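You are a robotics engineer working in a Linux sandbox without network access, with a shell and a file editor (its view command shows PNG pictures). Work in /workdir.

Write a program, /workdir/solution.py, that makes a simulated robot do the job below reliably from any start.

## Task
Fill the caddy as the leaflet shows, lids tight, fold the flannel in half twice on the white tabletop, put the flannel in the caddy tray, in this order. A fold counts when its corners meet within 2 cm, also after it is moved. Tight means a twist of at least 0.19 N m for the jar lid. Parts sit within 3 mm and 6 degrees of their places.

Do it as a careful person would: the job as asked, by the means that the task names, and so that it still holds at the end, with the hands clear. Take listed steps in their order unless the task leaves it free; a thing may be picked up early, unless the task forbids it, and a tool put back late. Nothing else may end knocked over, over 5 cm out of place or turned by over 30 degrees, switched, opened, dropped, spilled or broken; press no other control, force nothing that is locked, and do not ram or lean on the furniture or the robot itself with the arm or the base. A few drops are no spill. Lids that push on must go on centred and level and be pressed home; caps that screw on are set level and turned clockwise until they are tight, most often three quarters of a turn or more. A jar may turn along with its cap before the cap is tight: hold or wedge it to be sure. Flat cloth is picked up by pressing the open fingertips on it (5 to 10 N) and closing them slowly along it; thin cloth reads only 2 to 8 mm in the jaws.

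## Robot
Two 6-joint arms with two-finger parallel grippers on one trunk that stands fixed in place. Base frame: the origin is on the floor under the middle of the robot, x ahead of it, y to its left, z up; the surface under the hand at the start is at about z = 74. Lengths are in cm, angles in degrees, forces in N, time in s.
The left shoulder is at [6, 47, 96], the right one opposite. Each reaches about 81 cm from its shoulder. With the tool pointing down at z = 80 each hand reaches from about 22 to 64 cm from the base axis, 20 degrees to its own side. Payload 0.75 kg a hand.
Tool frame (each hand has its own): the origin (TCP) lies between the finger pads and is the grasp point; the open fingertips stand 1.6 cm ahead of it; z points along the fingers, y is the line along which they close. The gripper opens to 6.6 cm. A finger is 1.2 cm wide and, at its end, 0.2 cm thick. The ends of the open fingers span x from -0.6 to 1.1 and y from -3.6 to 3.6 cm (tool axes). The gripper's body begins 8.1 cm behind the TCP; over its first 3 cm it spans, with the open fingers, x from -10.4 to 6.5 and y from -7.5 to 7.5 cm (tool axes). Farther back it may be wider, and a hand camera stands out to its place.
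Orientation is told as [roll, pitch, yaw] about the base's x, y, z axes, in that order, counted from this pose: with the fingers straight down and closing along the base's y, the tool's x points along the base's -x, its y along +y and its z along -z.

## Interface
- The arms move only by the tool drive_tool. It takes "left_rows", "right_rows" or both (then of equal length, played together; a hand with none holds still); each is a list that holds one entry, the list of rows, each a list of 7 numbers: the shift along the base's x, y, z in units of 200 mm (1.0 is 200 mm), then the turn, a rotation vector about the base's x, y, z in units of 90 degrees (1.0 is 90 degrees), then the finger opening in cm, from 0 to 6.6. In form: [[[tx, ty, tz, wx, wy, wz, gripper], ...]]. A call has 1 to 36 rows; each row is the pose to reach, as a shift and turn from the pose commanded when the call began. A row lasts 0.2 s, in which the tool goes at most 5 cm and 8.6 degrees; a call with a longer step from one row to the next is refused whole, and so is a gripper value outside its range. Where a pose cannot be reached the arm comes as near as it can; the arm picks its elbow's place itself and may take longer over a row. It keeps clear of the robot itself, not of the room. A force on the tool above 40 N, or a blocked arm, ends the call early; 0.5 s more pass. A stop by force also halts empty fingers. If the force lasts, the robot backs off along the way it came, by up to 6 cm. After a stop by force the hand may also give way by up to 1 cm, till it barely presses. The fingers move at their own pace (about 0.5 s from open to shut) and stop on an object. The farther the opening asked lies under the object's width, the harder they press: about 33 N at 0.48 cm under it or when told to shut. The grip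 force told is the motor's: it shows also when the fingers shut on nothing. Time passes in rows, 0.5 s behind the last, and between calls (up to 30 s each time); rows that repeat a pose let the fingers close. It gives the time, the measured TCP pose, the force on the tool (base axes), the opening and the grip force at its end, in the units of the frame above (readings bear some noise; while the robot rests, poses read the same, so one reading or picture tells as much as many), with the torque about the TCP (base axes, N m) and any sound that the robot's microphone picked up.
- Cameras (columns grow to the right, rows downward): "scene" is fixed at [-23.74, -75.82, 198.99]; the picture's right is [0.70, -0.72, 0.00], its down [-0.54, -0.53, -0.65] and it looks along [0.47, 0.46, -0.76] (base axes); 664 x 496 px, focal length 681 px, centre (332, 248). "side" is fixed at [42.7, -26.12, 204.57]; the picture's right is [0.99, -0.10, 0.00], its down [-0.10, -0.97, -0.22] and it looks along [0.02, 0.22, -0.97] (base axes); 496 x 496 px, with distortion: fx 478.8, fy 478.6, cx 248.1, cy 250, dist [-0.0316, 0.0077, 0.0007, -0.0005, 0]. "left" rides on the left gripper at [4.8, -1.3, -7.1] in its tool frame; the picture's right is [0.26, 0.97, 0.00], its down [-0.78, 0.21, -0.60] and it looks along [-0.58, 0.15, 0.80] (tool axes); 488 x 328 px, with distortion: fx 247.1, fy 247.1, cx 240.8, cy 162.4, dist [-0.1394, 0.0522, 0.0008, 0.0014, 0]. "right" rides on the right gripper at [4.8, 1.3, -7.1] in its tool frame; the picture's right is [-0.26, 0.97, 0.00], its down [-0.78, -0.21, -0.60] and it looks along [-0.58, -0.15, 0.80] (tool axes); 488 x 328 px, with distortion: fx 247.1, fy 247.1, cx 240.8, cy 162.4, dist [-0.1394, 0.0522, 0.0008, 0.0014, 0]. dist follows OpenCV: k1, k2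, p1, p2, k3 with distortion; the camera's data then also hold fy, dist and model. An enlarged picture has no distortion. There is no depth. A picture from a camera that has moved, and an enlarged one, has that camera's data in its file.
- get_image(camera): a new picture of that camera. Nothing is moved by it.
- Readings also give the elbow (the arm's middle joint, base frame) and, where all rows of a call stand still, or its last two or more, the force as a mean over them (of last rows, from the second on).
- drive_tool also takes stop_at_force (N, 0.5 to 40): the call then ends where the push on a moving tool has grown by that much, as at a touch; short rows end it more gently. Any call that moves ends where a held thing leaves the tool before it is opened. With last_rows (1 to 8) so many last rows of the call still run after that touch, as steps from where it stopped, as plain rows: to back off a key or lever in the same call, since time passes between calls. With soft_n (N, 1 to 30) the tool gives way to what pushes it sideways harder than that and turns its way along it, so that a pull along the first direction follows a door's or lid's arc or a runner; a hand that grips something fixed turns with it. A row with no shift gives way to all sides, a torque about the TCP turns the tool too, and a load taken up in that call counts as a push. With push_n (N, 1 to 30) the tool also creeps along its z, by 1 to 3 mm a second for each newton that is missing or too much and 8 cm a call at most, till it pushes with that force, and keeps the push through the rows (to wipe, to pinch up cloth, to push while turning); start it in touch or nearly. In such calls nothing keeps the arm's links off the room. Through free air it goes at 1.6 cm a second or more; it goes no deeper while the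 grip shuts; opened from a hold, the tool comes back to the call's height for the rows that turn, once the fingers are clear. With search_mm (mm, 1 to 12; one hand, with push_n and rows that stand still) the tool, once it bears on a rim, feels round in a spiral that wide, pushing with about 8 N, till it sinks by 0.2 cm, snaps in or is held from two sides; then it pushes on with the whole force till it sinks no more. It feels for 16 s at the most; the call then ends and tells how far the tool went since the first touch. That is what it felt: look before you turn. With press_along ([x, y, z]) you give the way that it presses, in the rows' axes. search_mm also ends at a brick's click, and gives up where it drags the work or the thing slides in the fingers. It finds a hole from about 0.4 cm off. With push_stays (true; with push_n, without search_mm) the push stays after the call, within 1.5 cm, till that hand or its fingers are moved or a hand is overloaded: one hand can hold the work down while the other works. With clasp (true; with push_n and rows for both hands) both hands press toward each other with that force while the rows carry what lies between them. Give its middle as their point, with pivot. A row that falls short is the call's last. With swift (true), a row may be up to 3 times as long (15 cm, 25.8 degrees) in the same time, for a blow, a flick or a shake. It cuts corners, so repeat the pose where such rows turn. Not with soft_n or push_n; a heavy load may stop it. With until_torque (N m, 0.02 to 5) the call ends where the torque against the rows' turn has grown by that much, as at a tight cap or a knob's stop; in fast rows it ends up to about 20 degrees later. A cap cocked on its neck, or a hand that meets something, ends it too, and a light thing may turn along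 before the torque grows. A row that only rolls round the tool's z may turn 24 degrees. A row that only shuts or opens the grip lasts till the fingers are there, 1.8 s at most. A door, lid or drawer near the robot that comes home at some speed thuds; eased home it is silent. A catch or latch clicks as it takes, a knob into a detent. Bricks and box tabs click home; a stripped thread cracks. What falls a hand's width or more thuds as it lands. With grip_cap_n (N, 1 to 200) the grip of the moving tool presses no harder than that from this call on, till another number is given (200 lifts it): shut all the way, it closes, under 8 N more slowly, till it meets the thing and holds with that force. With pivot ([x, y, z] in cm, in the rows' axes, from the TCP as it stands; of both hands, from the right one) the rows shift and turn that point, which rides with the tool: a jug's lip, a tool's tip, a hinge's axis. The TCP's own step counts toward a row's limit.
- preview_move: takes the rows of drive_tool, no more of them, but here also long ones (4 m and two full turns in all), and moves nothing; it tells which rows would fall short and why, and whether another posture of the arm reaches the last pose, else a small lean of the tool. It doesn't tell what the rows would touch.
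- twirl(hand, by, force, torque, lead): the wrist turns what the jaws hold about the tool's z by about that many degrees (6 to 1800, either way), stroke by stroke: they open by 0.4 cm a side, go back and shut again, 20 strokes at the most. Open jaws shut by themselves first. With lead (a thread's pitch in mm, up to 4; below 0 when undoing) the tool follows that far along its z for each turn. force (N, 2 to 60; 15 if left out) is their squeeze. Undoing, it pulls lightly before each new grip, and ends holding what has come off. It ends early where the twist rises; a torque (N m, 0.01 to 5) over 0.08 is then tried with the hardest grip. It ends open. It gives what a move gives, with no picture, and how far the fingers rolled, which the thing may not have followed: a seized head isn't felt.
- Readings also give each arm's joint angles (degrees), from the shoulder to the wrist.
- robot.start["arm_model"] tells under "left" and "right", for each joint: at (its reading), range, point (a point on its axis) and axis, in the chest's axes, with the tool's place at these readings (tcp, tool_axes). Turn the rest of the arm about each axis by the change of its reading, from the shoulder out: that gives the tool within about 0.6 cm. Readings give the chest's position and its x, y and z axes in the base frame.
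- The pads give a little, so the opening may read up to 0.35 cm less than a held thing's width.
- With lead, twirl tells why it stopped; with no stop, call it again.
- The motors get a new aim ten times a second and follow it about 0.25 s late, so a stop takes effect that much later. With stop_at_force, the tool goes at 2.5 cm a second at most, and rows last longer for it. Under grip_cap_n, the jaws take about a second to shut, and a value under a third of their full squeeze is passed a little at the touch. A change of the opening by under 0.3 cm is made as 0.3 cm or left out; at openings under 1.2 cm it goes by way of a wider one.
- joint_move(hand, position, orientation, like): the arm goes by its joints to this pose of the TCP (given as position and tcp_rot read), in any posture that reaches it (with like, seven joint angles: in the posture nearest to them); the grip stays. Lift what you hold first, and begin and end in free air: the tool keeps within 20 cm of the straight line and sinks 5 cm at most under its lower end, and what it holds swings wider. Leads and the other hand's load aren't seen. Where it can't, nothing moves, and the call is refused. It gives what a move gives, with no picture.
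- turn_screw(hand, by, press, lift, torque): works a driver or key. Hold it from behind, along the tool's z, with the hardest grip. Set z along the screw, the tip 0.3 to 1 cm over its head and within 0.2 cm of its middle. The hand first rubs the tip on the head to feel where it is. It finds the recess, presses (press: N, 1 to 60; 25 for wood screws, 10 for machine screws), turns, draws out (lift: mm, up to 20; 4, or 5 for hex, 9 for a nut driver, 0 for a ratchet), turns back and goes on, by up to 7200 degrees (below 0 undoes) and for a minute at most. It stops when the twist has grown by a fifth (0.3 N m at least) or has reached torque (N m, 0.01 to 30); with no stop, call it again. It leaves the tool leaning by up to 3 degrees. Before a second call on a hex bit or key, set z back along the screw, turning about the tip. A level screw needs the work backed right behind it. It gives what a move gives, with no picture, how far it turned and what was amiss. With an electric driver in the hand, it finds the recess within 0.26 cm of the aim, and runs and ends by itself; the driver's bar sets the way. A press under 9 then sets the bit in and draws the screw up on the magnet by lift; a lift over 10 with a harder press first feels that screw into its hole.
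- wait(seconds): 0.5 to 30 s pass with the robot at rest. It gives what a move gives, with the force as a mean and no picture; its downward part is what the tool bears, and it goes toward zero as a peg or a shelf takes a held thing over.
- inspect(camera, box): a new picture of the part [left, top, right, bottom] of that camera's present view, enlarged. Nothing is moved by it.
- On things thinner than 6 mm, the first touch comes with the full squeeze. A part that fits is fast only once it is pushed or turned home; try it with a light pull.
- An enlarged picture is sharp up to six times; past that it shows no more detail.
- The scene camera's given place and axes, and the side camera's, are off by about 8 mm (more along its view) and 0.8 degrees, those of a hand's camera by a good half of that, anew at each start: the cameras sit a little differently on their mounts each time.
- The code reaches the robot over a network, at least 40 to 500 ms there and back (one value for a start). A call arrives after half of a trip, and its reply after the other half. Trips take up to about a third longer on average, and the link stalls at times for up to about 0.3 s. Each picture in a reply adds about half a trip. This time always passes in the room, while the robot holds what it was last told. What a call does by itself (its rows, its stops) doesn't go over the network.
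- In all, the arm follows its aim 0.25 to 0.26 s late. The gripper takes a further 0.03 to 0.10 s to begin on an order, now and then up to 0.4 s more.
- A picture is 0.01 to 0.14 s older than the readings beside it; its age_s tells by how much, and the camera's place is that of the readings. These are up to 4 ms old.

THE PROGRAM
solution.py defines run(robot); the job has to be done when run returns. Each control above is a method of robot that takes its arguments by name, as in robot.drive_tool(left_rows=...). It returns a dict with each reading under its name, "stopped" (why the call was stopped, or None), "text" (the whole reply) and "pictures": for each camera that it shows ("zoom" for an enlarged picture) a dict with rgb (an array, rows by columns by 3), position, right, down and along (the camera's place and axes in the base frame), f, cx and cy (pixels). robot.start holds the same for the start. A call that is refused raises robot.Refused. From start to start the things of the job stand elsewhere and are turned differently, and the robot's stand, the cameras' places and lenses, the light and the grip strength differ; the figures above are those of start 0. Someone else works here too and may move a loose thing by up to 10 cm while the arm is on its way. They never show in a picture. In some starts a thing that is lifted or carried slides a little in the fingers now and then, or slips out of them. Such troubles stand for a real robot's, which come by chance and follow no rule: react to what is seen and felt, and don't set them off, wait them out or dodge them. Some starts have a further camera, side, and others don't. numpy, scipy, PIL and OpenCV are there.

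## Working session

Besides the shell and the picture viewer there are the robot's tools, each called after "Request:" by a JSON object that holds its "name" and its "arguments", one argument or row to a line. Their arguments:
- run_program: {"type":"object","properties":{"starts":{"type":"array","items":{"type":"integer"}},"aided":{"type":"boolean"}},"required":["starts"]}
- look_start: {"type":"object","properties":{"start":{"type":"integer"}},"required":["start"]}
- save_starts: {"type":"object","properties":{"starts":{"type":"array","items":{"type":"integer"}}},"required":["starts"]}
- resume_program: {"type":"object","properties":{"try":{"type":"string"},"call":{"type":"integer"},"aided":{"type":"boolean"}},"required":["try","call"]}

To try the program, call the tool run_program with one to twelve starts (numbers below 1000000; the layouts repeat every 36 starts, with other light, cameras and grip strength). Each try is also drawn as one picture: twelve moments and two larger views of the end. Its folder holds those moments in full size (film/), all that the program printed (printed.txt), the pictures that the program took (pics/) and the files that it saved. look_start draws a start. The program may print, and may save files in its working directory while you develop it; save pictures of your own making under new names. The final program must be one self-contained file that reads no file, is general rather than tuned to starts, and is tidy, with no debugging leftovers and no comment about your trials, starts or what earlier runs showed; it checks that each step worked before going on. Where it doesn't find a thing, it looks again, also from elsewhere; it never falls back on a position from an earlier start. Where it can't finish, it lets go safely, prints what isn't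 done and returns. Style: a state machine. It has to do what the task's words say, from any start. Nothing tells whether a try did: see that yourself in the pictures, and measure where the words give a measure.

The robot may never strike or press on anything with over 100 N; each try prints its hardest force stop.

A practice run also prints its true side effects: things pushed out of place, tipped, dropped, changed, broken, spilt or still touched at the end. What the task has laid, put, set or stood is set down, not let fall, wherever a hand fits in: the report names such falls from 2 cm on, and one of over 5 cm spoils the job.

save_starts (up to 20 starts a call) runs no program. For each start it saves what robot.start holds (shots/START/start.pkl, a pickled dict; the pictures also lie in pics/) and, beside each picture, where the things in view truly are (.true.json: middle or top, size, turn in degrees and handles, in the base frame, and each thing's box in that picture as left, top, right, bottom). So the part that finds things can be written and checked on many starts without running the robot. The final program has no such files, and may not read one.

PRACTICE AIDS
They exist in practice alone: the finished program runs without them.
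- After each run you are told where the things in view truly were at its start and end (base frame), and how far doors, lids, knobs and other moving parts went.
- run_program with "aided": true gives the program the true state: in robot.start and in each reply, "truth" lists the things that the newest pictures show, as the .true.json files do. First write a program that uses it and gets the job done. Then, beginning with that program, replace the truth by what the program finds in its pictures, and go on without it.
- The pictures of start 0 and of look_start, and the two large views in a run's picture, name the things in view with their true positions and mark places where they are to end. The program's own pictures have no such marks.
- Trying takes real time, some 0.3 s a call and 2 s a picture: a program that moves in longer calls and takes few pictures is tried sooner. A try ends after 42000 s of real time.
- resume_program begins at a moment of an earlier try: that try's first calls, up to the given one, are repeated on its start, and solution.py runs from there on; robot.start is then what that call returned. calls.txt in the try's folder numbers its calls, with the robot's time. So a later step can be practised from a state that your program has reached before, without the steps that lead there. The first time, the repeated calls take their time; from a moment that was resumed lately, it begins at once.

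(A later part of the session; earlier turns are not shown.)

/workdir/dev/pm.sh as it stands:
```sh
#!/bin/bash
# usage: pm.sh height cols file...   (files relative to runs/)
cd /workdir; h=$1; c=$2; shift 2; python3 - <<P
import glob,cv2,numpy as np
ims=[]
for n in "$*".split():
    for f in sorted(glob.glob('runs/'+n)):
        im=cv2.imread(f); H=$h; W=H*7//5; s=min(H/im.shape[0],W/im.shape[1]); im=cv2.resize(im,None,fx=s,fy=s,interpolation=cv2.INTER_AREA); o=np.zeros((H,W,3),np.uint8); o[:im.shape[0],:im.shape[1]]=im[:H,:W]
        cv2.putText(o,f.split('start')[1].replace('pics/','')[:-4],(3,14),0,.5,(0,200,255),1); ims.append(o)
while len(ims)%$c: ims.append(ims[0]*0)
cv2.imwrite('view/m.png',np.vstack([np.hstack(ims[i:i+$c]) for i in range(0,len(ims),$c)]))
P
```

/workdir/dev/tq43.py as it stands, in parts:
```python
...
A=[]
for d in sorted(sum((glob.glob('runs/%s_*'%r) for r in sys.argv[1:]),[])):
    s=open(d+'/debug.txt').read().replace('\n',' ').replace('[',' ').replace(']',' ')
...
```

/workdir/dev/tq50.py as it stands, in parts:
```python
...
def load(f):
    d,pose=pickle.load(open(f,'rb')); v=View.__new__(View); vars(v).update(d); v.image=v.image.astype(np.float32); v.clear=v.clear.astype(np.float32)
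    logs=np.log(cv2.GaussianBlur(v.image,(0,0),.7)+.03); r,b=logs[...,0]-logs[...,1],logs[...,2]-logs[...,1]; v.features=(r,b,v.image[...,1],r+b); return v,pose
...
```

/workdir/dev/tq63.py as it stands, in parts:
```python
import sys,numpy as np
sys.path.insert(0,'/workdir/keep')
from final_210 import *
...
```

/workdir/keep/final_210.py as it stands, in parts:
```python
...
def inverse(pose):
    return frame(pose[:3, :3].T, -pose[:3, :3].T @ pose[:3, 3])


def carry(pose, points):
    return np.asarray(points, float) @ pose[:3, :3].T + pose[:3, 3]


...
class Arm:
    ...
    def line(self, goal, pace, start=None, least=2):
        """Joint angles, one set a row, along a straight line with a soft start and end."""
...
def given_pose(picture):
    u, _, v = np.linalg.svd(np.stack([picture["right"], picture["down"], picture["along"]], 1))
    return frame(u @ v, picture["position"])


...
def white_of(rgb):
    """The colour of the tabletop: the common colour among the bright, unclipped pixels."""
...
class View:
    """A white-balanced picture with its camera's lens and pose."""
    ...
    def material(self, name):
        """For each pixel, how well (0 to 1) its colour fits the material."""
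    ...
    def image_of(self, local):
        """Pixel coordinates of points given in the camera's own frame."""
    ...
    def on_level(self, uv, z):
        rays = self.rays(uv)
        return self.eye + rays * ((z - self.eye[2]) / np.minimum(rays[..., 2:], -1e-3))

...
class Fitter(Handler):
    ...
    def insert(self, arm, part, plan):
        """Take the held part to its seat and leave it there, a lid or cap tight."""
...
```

View /workdir/view/z10130.png

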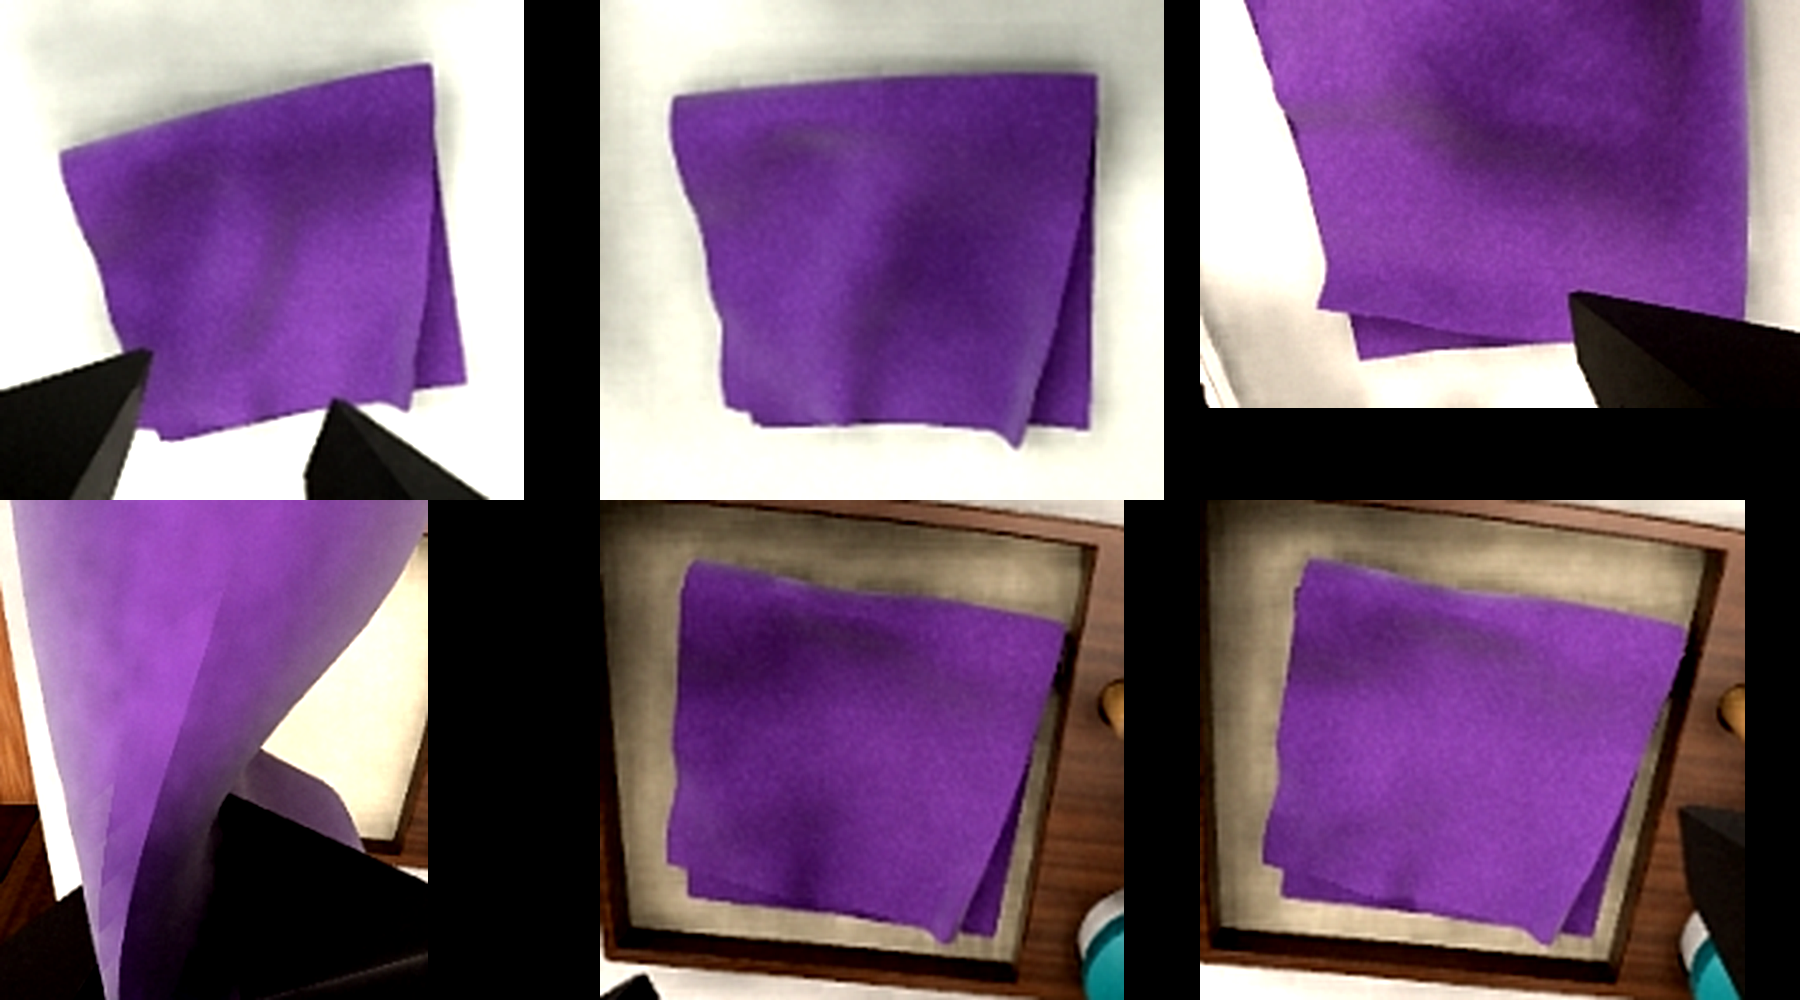

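```bash
cd /workdir; cat > dev/tq64.py <<'Q'
import sys,json,glob,numpy as np,cv2
sys.path.insert(0,'/workdir/keep')
from final_210 import *
def view(f):
    p=json.load(open(f[:-4]+'.json')); p['rgb']=cv2.imread(f)[:,:,::-1]
    return View(p,given_pose(p),white_of(p['rgb'])),p['rgb']
K=20; tiles=[]
for d in sorted(glob.glob('runs/%s_*'%sys.argv[1])):
    F=sorted(glob.glob(d+'/pics/*_%s.png'%sys.argv[2]),key=lambda f:int(f.split('/')[-1].split('_')[0]))
    v,rgb=view(F[-1]); z=75.3 if sys.argv[2]=='right' else 74.5
    m=cv2.morphologyEx(np.uint8(v.material('purple')>0.5),cv2.MORPH_OPEN,np.ones((5,5),np.uint8)); c=np.median(v.on_level(np.argwhere(m)[:,::-1].astype(float),z),0)
    g=(np.arange(22*K)-11*K)/K; P=np.stack([c[0]-g[:,None]+0*g,c[1]-g[None]+0*g[:,None],np.full((22*K,22*K),z)],-1)
    uv=v.image_of(carry(inverse(v.pose),P.reshape(-1,3))).reshape(22*K,22*K,2).astype(np.float32)
    t=cv2.remap(np.ascontiguousarray(rgb),uv[...,0],uv[...,1],cv2.INTER_CUBIC).astype(float)
    mid=np.median(t[8*K:14*K,8*K:14*K],(0,1)); t=np.ascontiguousarray(np.clip((t-mid)*2.6+[150,105,190],0,255).astype(np.uint8))
    cv2.line(t,(10,425),(10+2*K,425),(255,0,0),4); cv2.putText(t,d[-5:]+'   2 cm bar',(60,432),0,0.6,(255,0,0),2); tiles.append(t)
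tiles+=[0*tiles[0]]*(-len(tiles)%4)
cv2.imwrite('view/%s.png'%sys.argv[3],np.vstack([np.hstack(tiles[i:i+4]) for i in range(0,len(tiles),4)])[:,:,::-1])
Q
python3 dev/tq64.py 210 right top_end; python3 dev/tq64.py 210 left top_table; dev/pm.sh 328 4 210_start10133/pics/{133_left,141_right,144_right,158_left}.png
```

```text
(no output)
```

View /workdir/view/top_end.png

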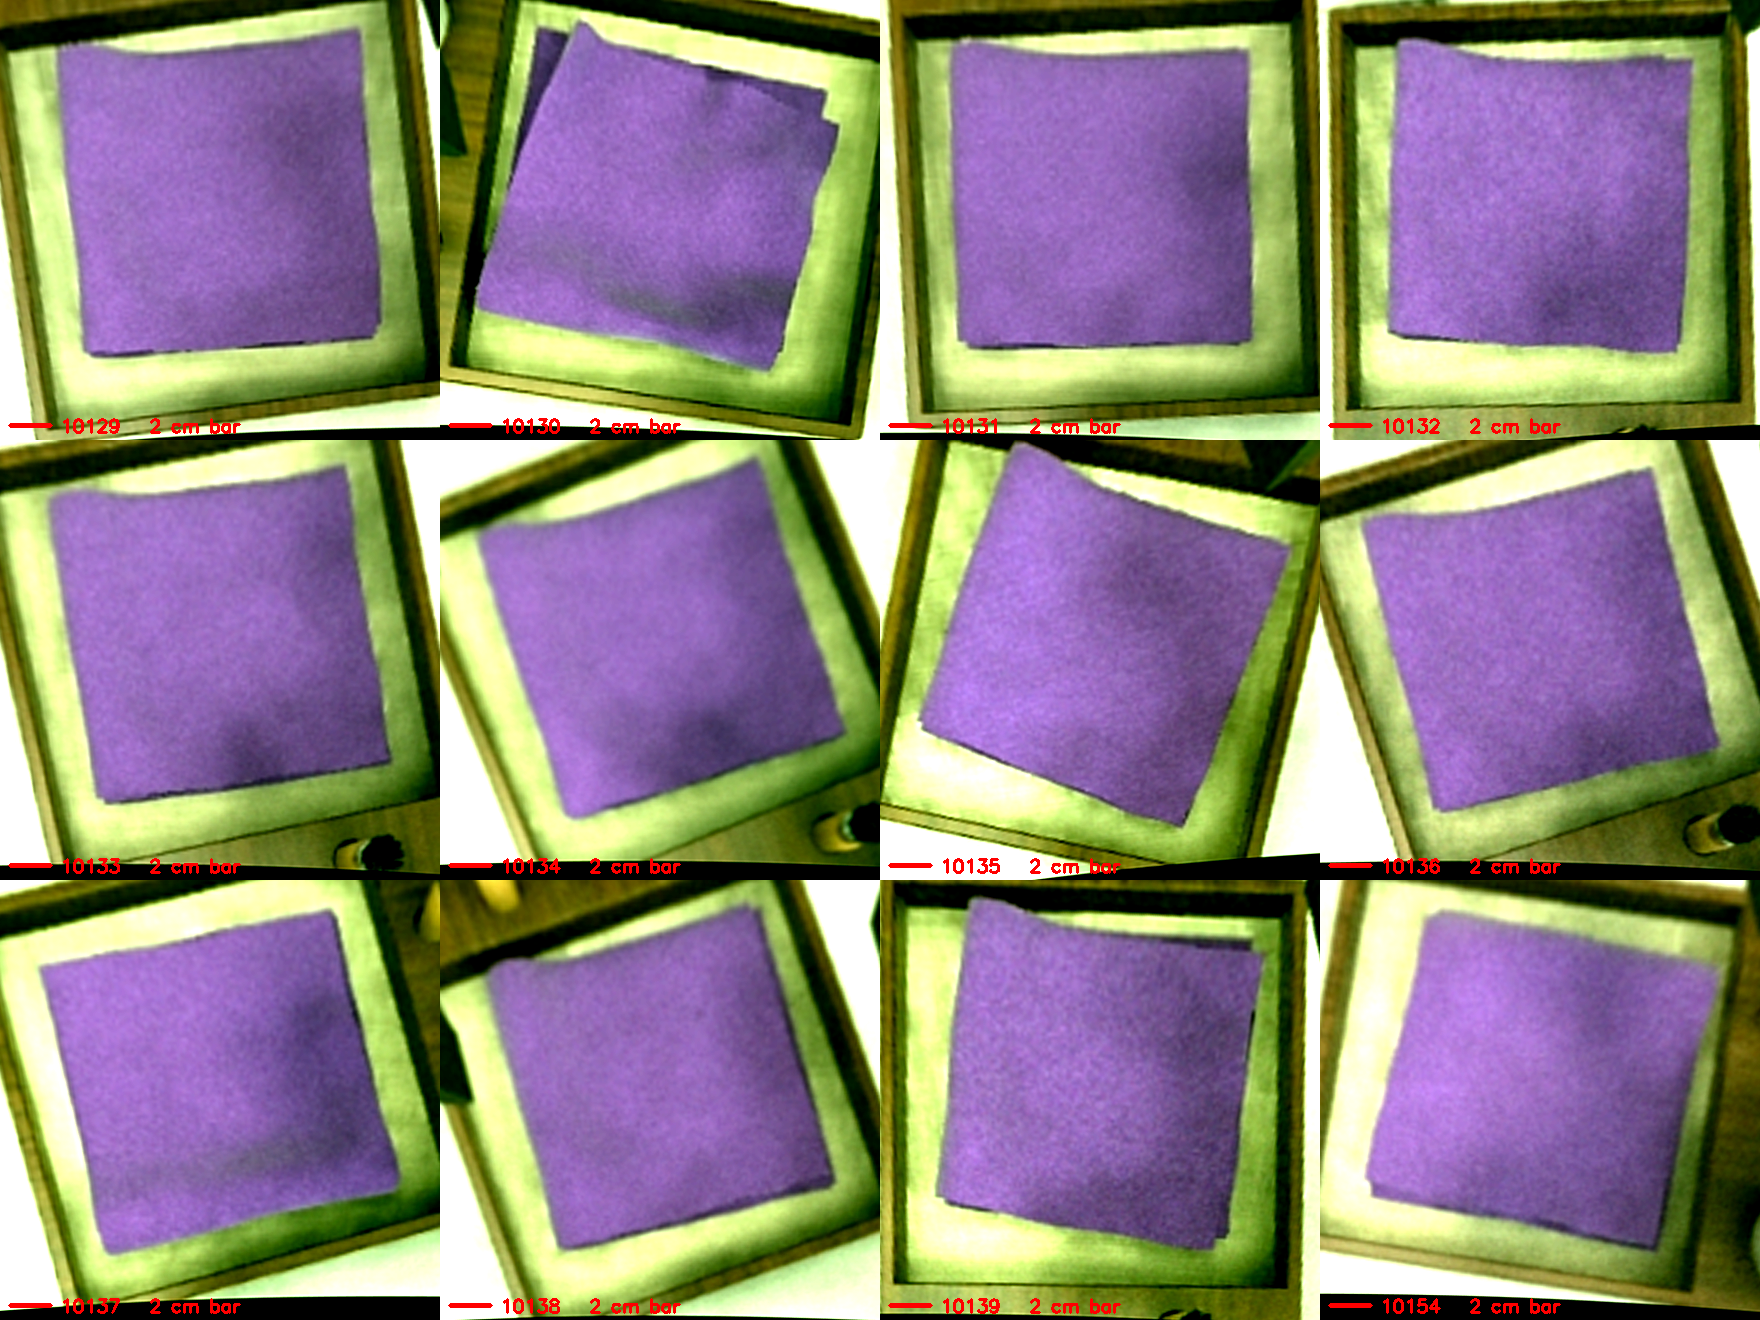

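View /workdir/view/top_table.png

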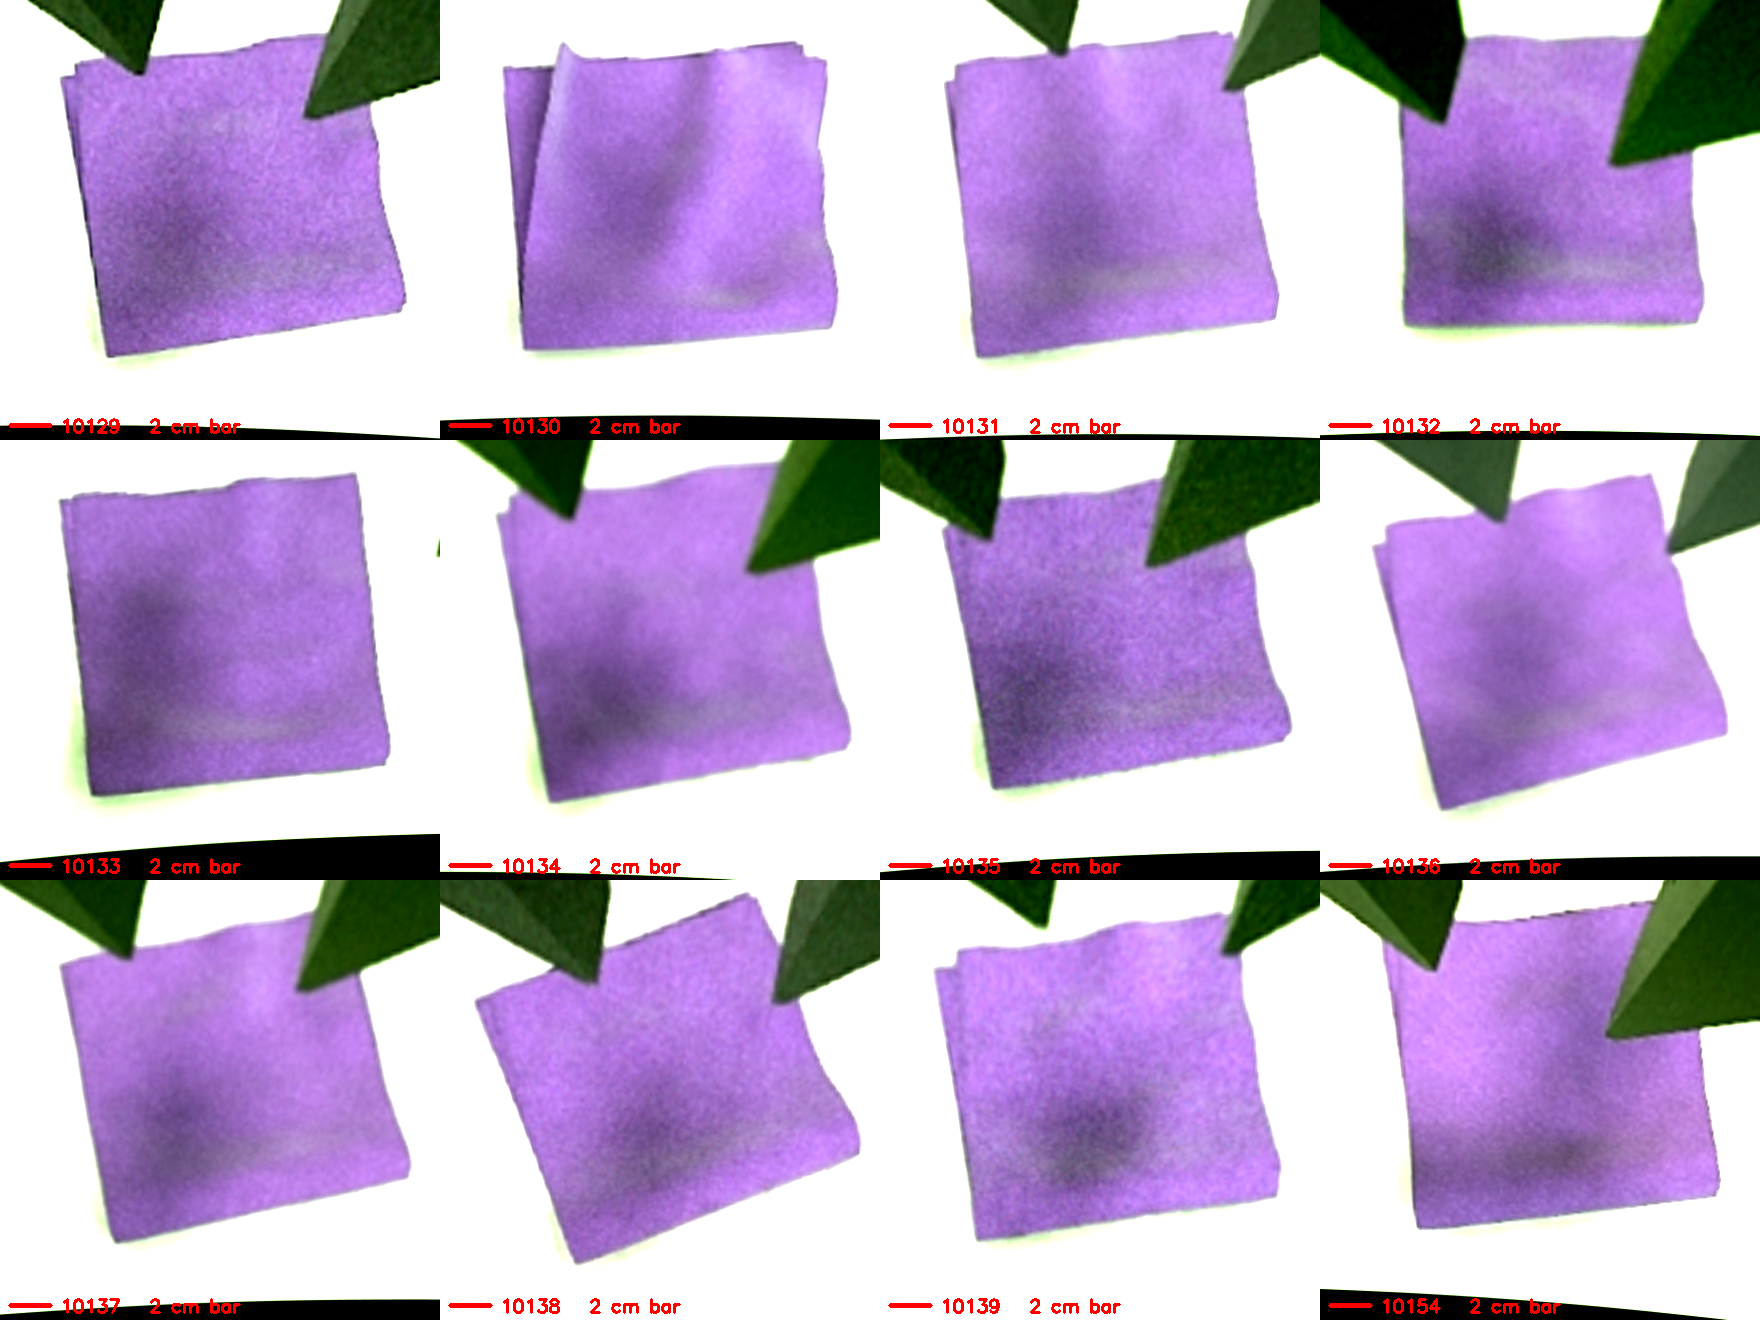

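View /workdir/view/m.png

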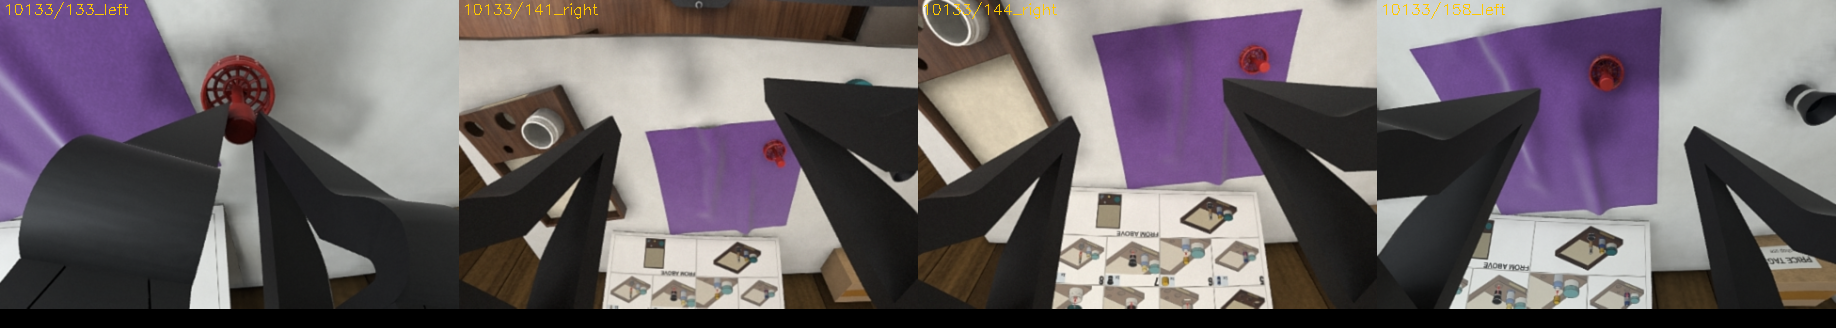

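```bash
cd /workdir; cat > dev/tq65.py <<'Q'
import sys,json,glob,numpy as np,cv2
rows={0:[],1:[],2:[]}
for d in sorted(glob.glob('runs/210_*'))+['runs/207_start%d'%k for k in (10118,10120,10117,10119)]:
    F=sorted(glob.glob(d+'/pics/*_right.png')+glob.glob(d+'/pics/*_left.png'),key=lambda f:int(f.split('/')[-1].split('_')[0]))
    s=''.join('L' if 'left' in f else 'R' for f in F); e=len(s.rstrip('R').rstrip('L')); b=len(s[:e].rstrip('R')); G=F[b:e]
    print(d,[g.split('/')[-1][:3] for g in G])
    z=[json.load(open(g[:-4]+'.json'))['along'][2] for g in G]; n=sum(abs(v-z[0])<0.04 for v in z[:4])
    for k,f in enumerate((G[n-1],G[-2],G[-1])):
        im=cv2.imread(f); im=np.clip((im.astype(float)-20)*1.4,0,255).astype(np.uint8); cv2.putText(im,d[-5:],(5,20),0,0.7,(0,255,255),2); rows[k].append(im)
for k,T in rows.items(): cv2.imwrite('view/cmp%d.png'%k,np.vstack([np.hstack(T[i:i+4]) for i in range(0,16,4)]))
Q
python3 dev/tq65.py; awk '$2>505&&$2<548' runs/210_start10136/calls.txt | tr '\n' '|'
```

```text
runs/210_start10129 ['620', '625', '628']
runs/210_start10130 ['677', '679', '681', '686', '689']
runs/210_start10131 ['609', '611', '616', '619']
runs/210_start10132 ['691', '693', '698', '701']
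runs/210_start10133 ['647', '653', '656']
runs/210_start10134 ['581', '586', '589']
runs/210_start10135 ['630', '635', '638']
runs/210_start10136 ['569', '574', '577']
runs/210_start10137 ['583', '586', '591', '594']
runs/210_start10138 ['590', '592', '597', '600', '602', '605']
runs/210_start10139 ['584', '586', '591', '594', '596', '599']
runs/210_start10154 ['629', '634', '637']
runs/207_start10118 ['743', '748', '752']
runs/207_start10120 ['619', '624', '627']
runs/207_start10117 ['586', '591', '594']
runs/207_start10119 ['627', '632', '635']
297 506.0 s drive_tool|298 506.2 s get_image|299 507.6 s drive_tool|300 507.8 s get_image|301 509.0 s drive_tool|302 510.3 s drive_tool|303 511.6 s drive_tool|304 512.8 s drive_tool|305 514.7 s drive_tool|306 516.7 s drive_tool|307 518.0 s drive_tool|308 519.7 s drive_tool|309 521.1 s drive_tool|310 522.4 s drive_tool|311 523.6 s drive_tool|312 526.0 s drive_tool|313 527.5 s drive_tool|314 528.7 s drive_tool|315 529.8 s drive_tool|316 532.1 s drive_tool|317 533.2 s drive_tool|318 534.4 s drive_tool|319 536.5 s drive_tool|320 537.8 s drive_tool|321 539.0 s drive_tool|322 540.3 s drive_tool|323 541.8 s drive_tool|324 542.8 s drive_tool|325 543.0 s get_image|326 544.8 s drive_tool|327 545.0 s get_image|328 546.9 s drive_tool|329 547.0 s inspect|
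```

View /workdir/view/cmp1.png

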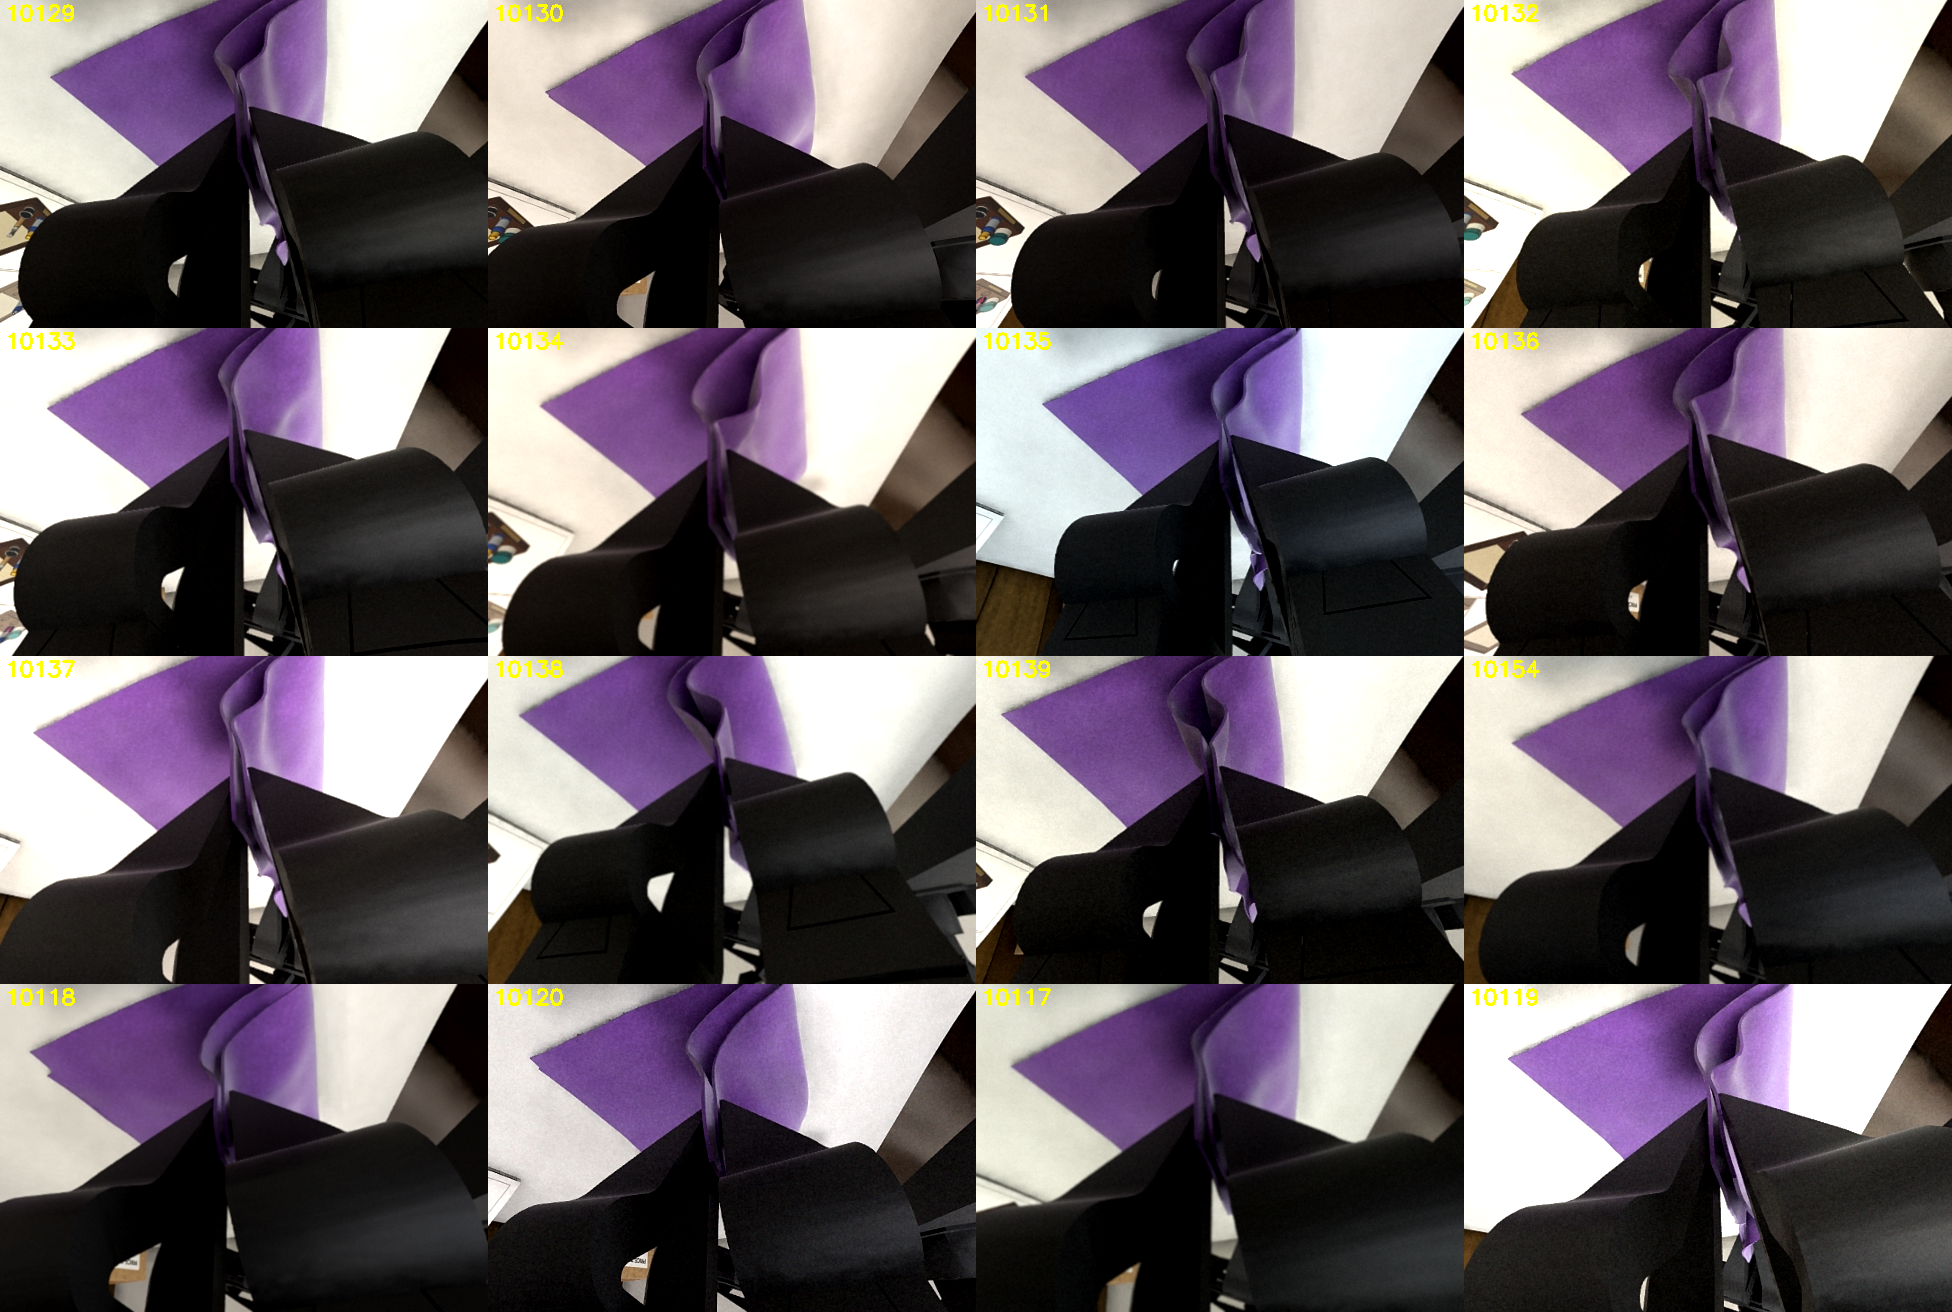

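View /workdir/view/cmp0.png

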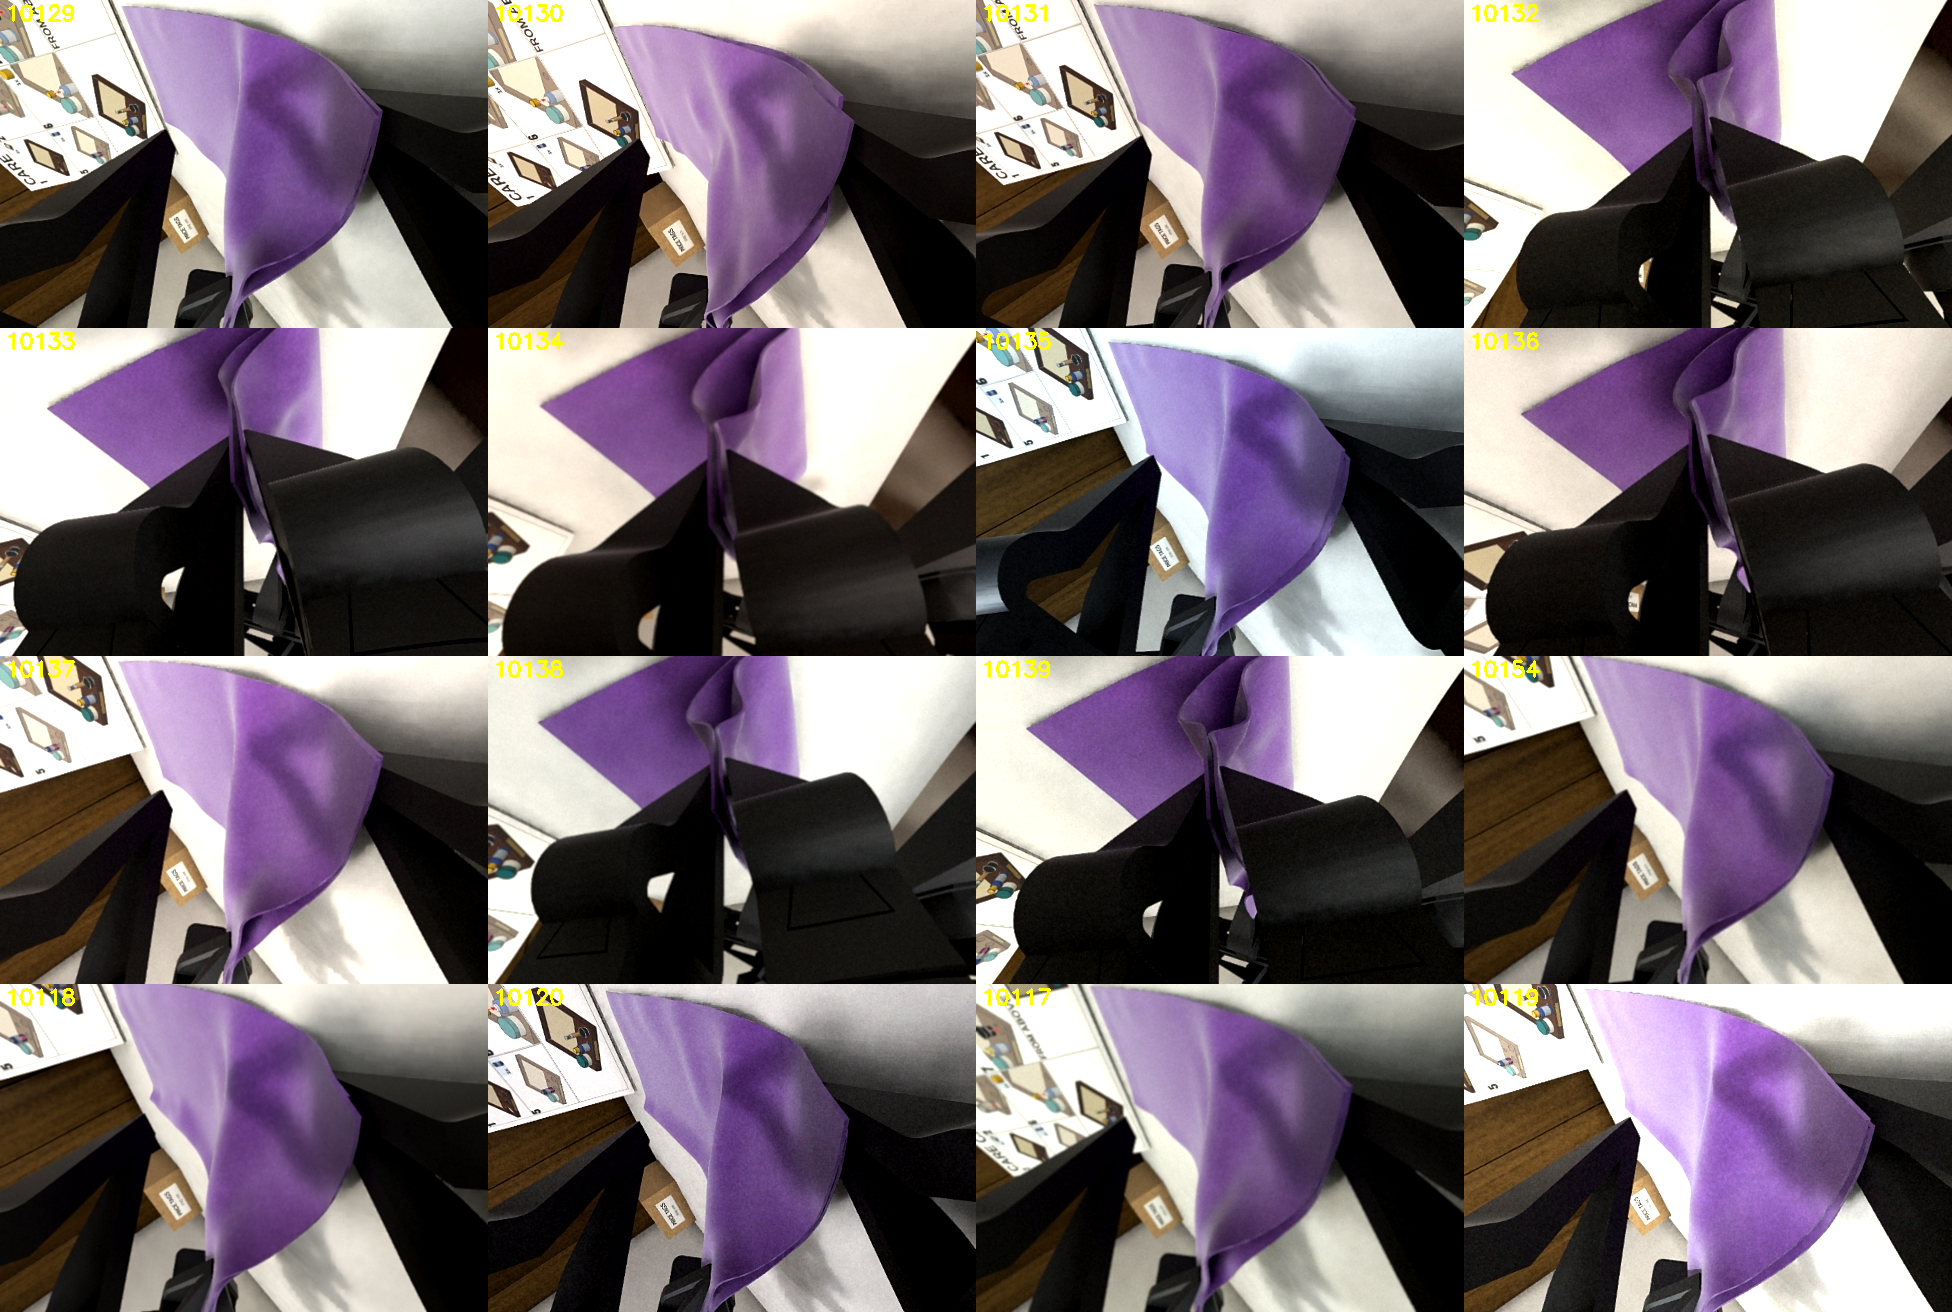

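```bash
cd /workdir && cmp solution.py keep/final_210.py && echo same && wc -l solution.py && python -m py_compile solution.py && echo compiles && grep -nE "^(import|from) " solution.py; echo ---; grep -nE "open\(|imwrite|\.save\(|pickle|truth|np\.load|imread|TODO|debug" solution.py; echo ---; grep -nEi "#.*(start [0-9]|trial|earlier run|run [0-9]|layout)" solution.py; echo ---; grep -n "print(" solution.py; python -m pyflakes solution.py 2>&1 | head
```

```text
same
2844 solution.py
compiles
3:import copy
4:import itertools
5:import math
6:from collections import namedtuple
8:import cv2
9:import numpy as np
10:from scipy.optimize import least_squares
11:from scipy.spatial.transform import Rotation
---
---
---
1793:            print(f"the lid is as tight as the fingers get it, yet its twist reads only {best:.2f} N m")
2672:                print(f"{state.__name__}: {trouble}")
2834:                print(f"while letting go: {trouble}")
2836:        print("not done: " + ", ".join([f"seat the {part.name}" for part in self.to_do] + steps))
2840:        print("done")
python3.13: No module named pyflakes
```

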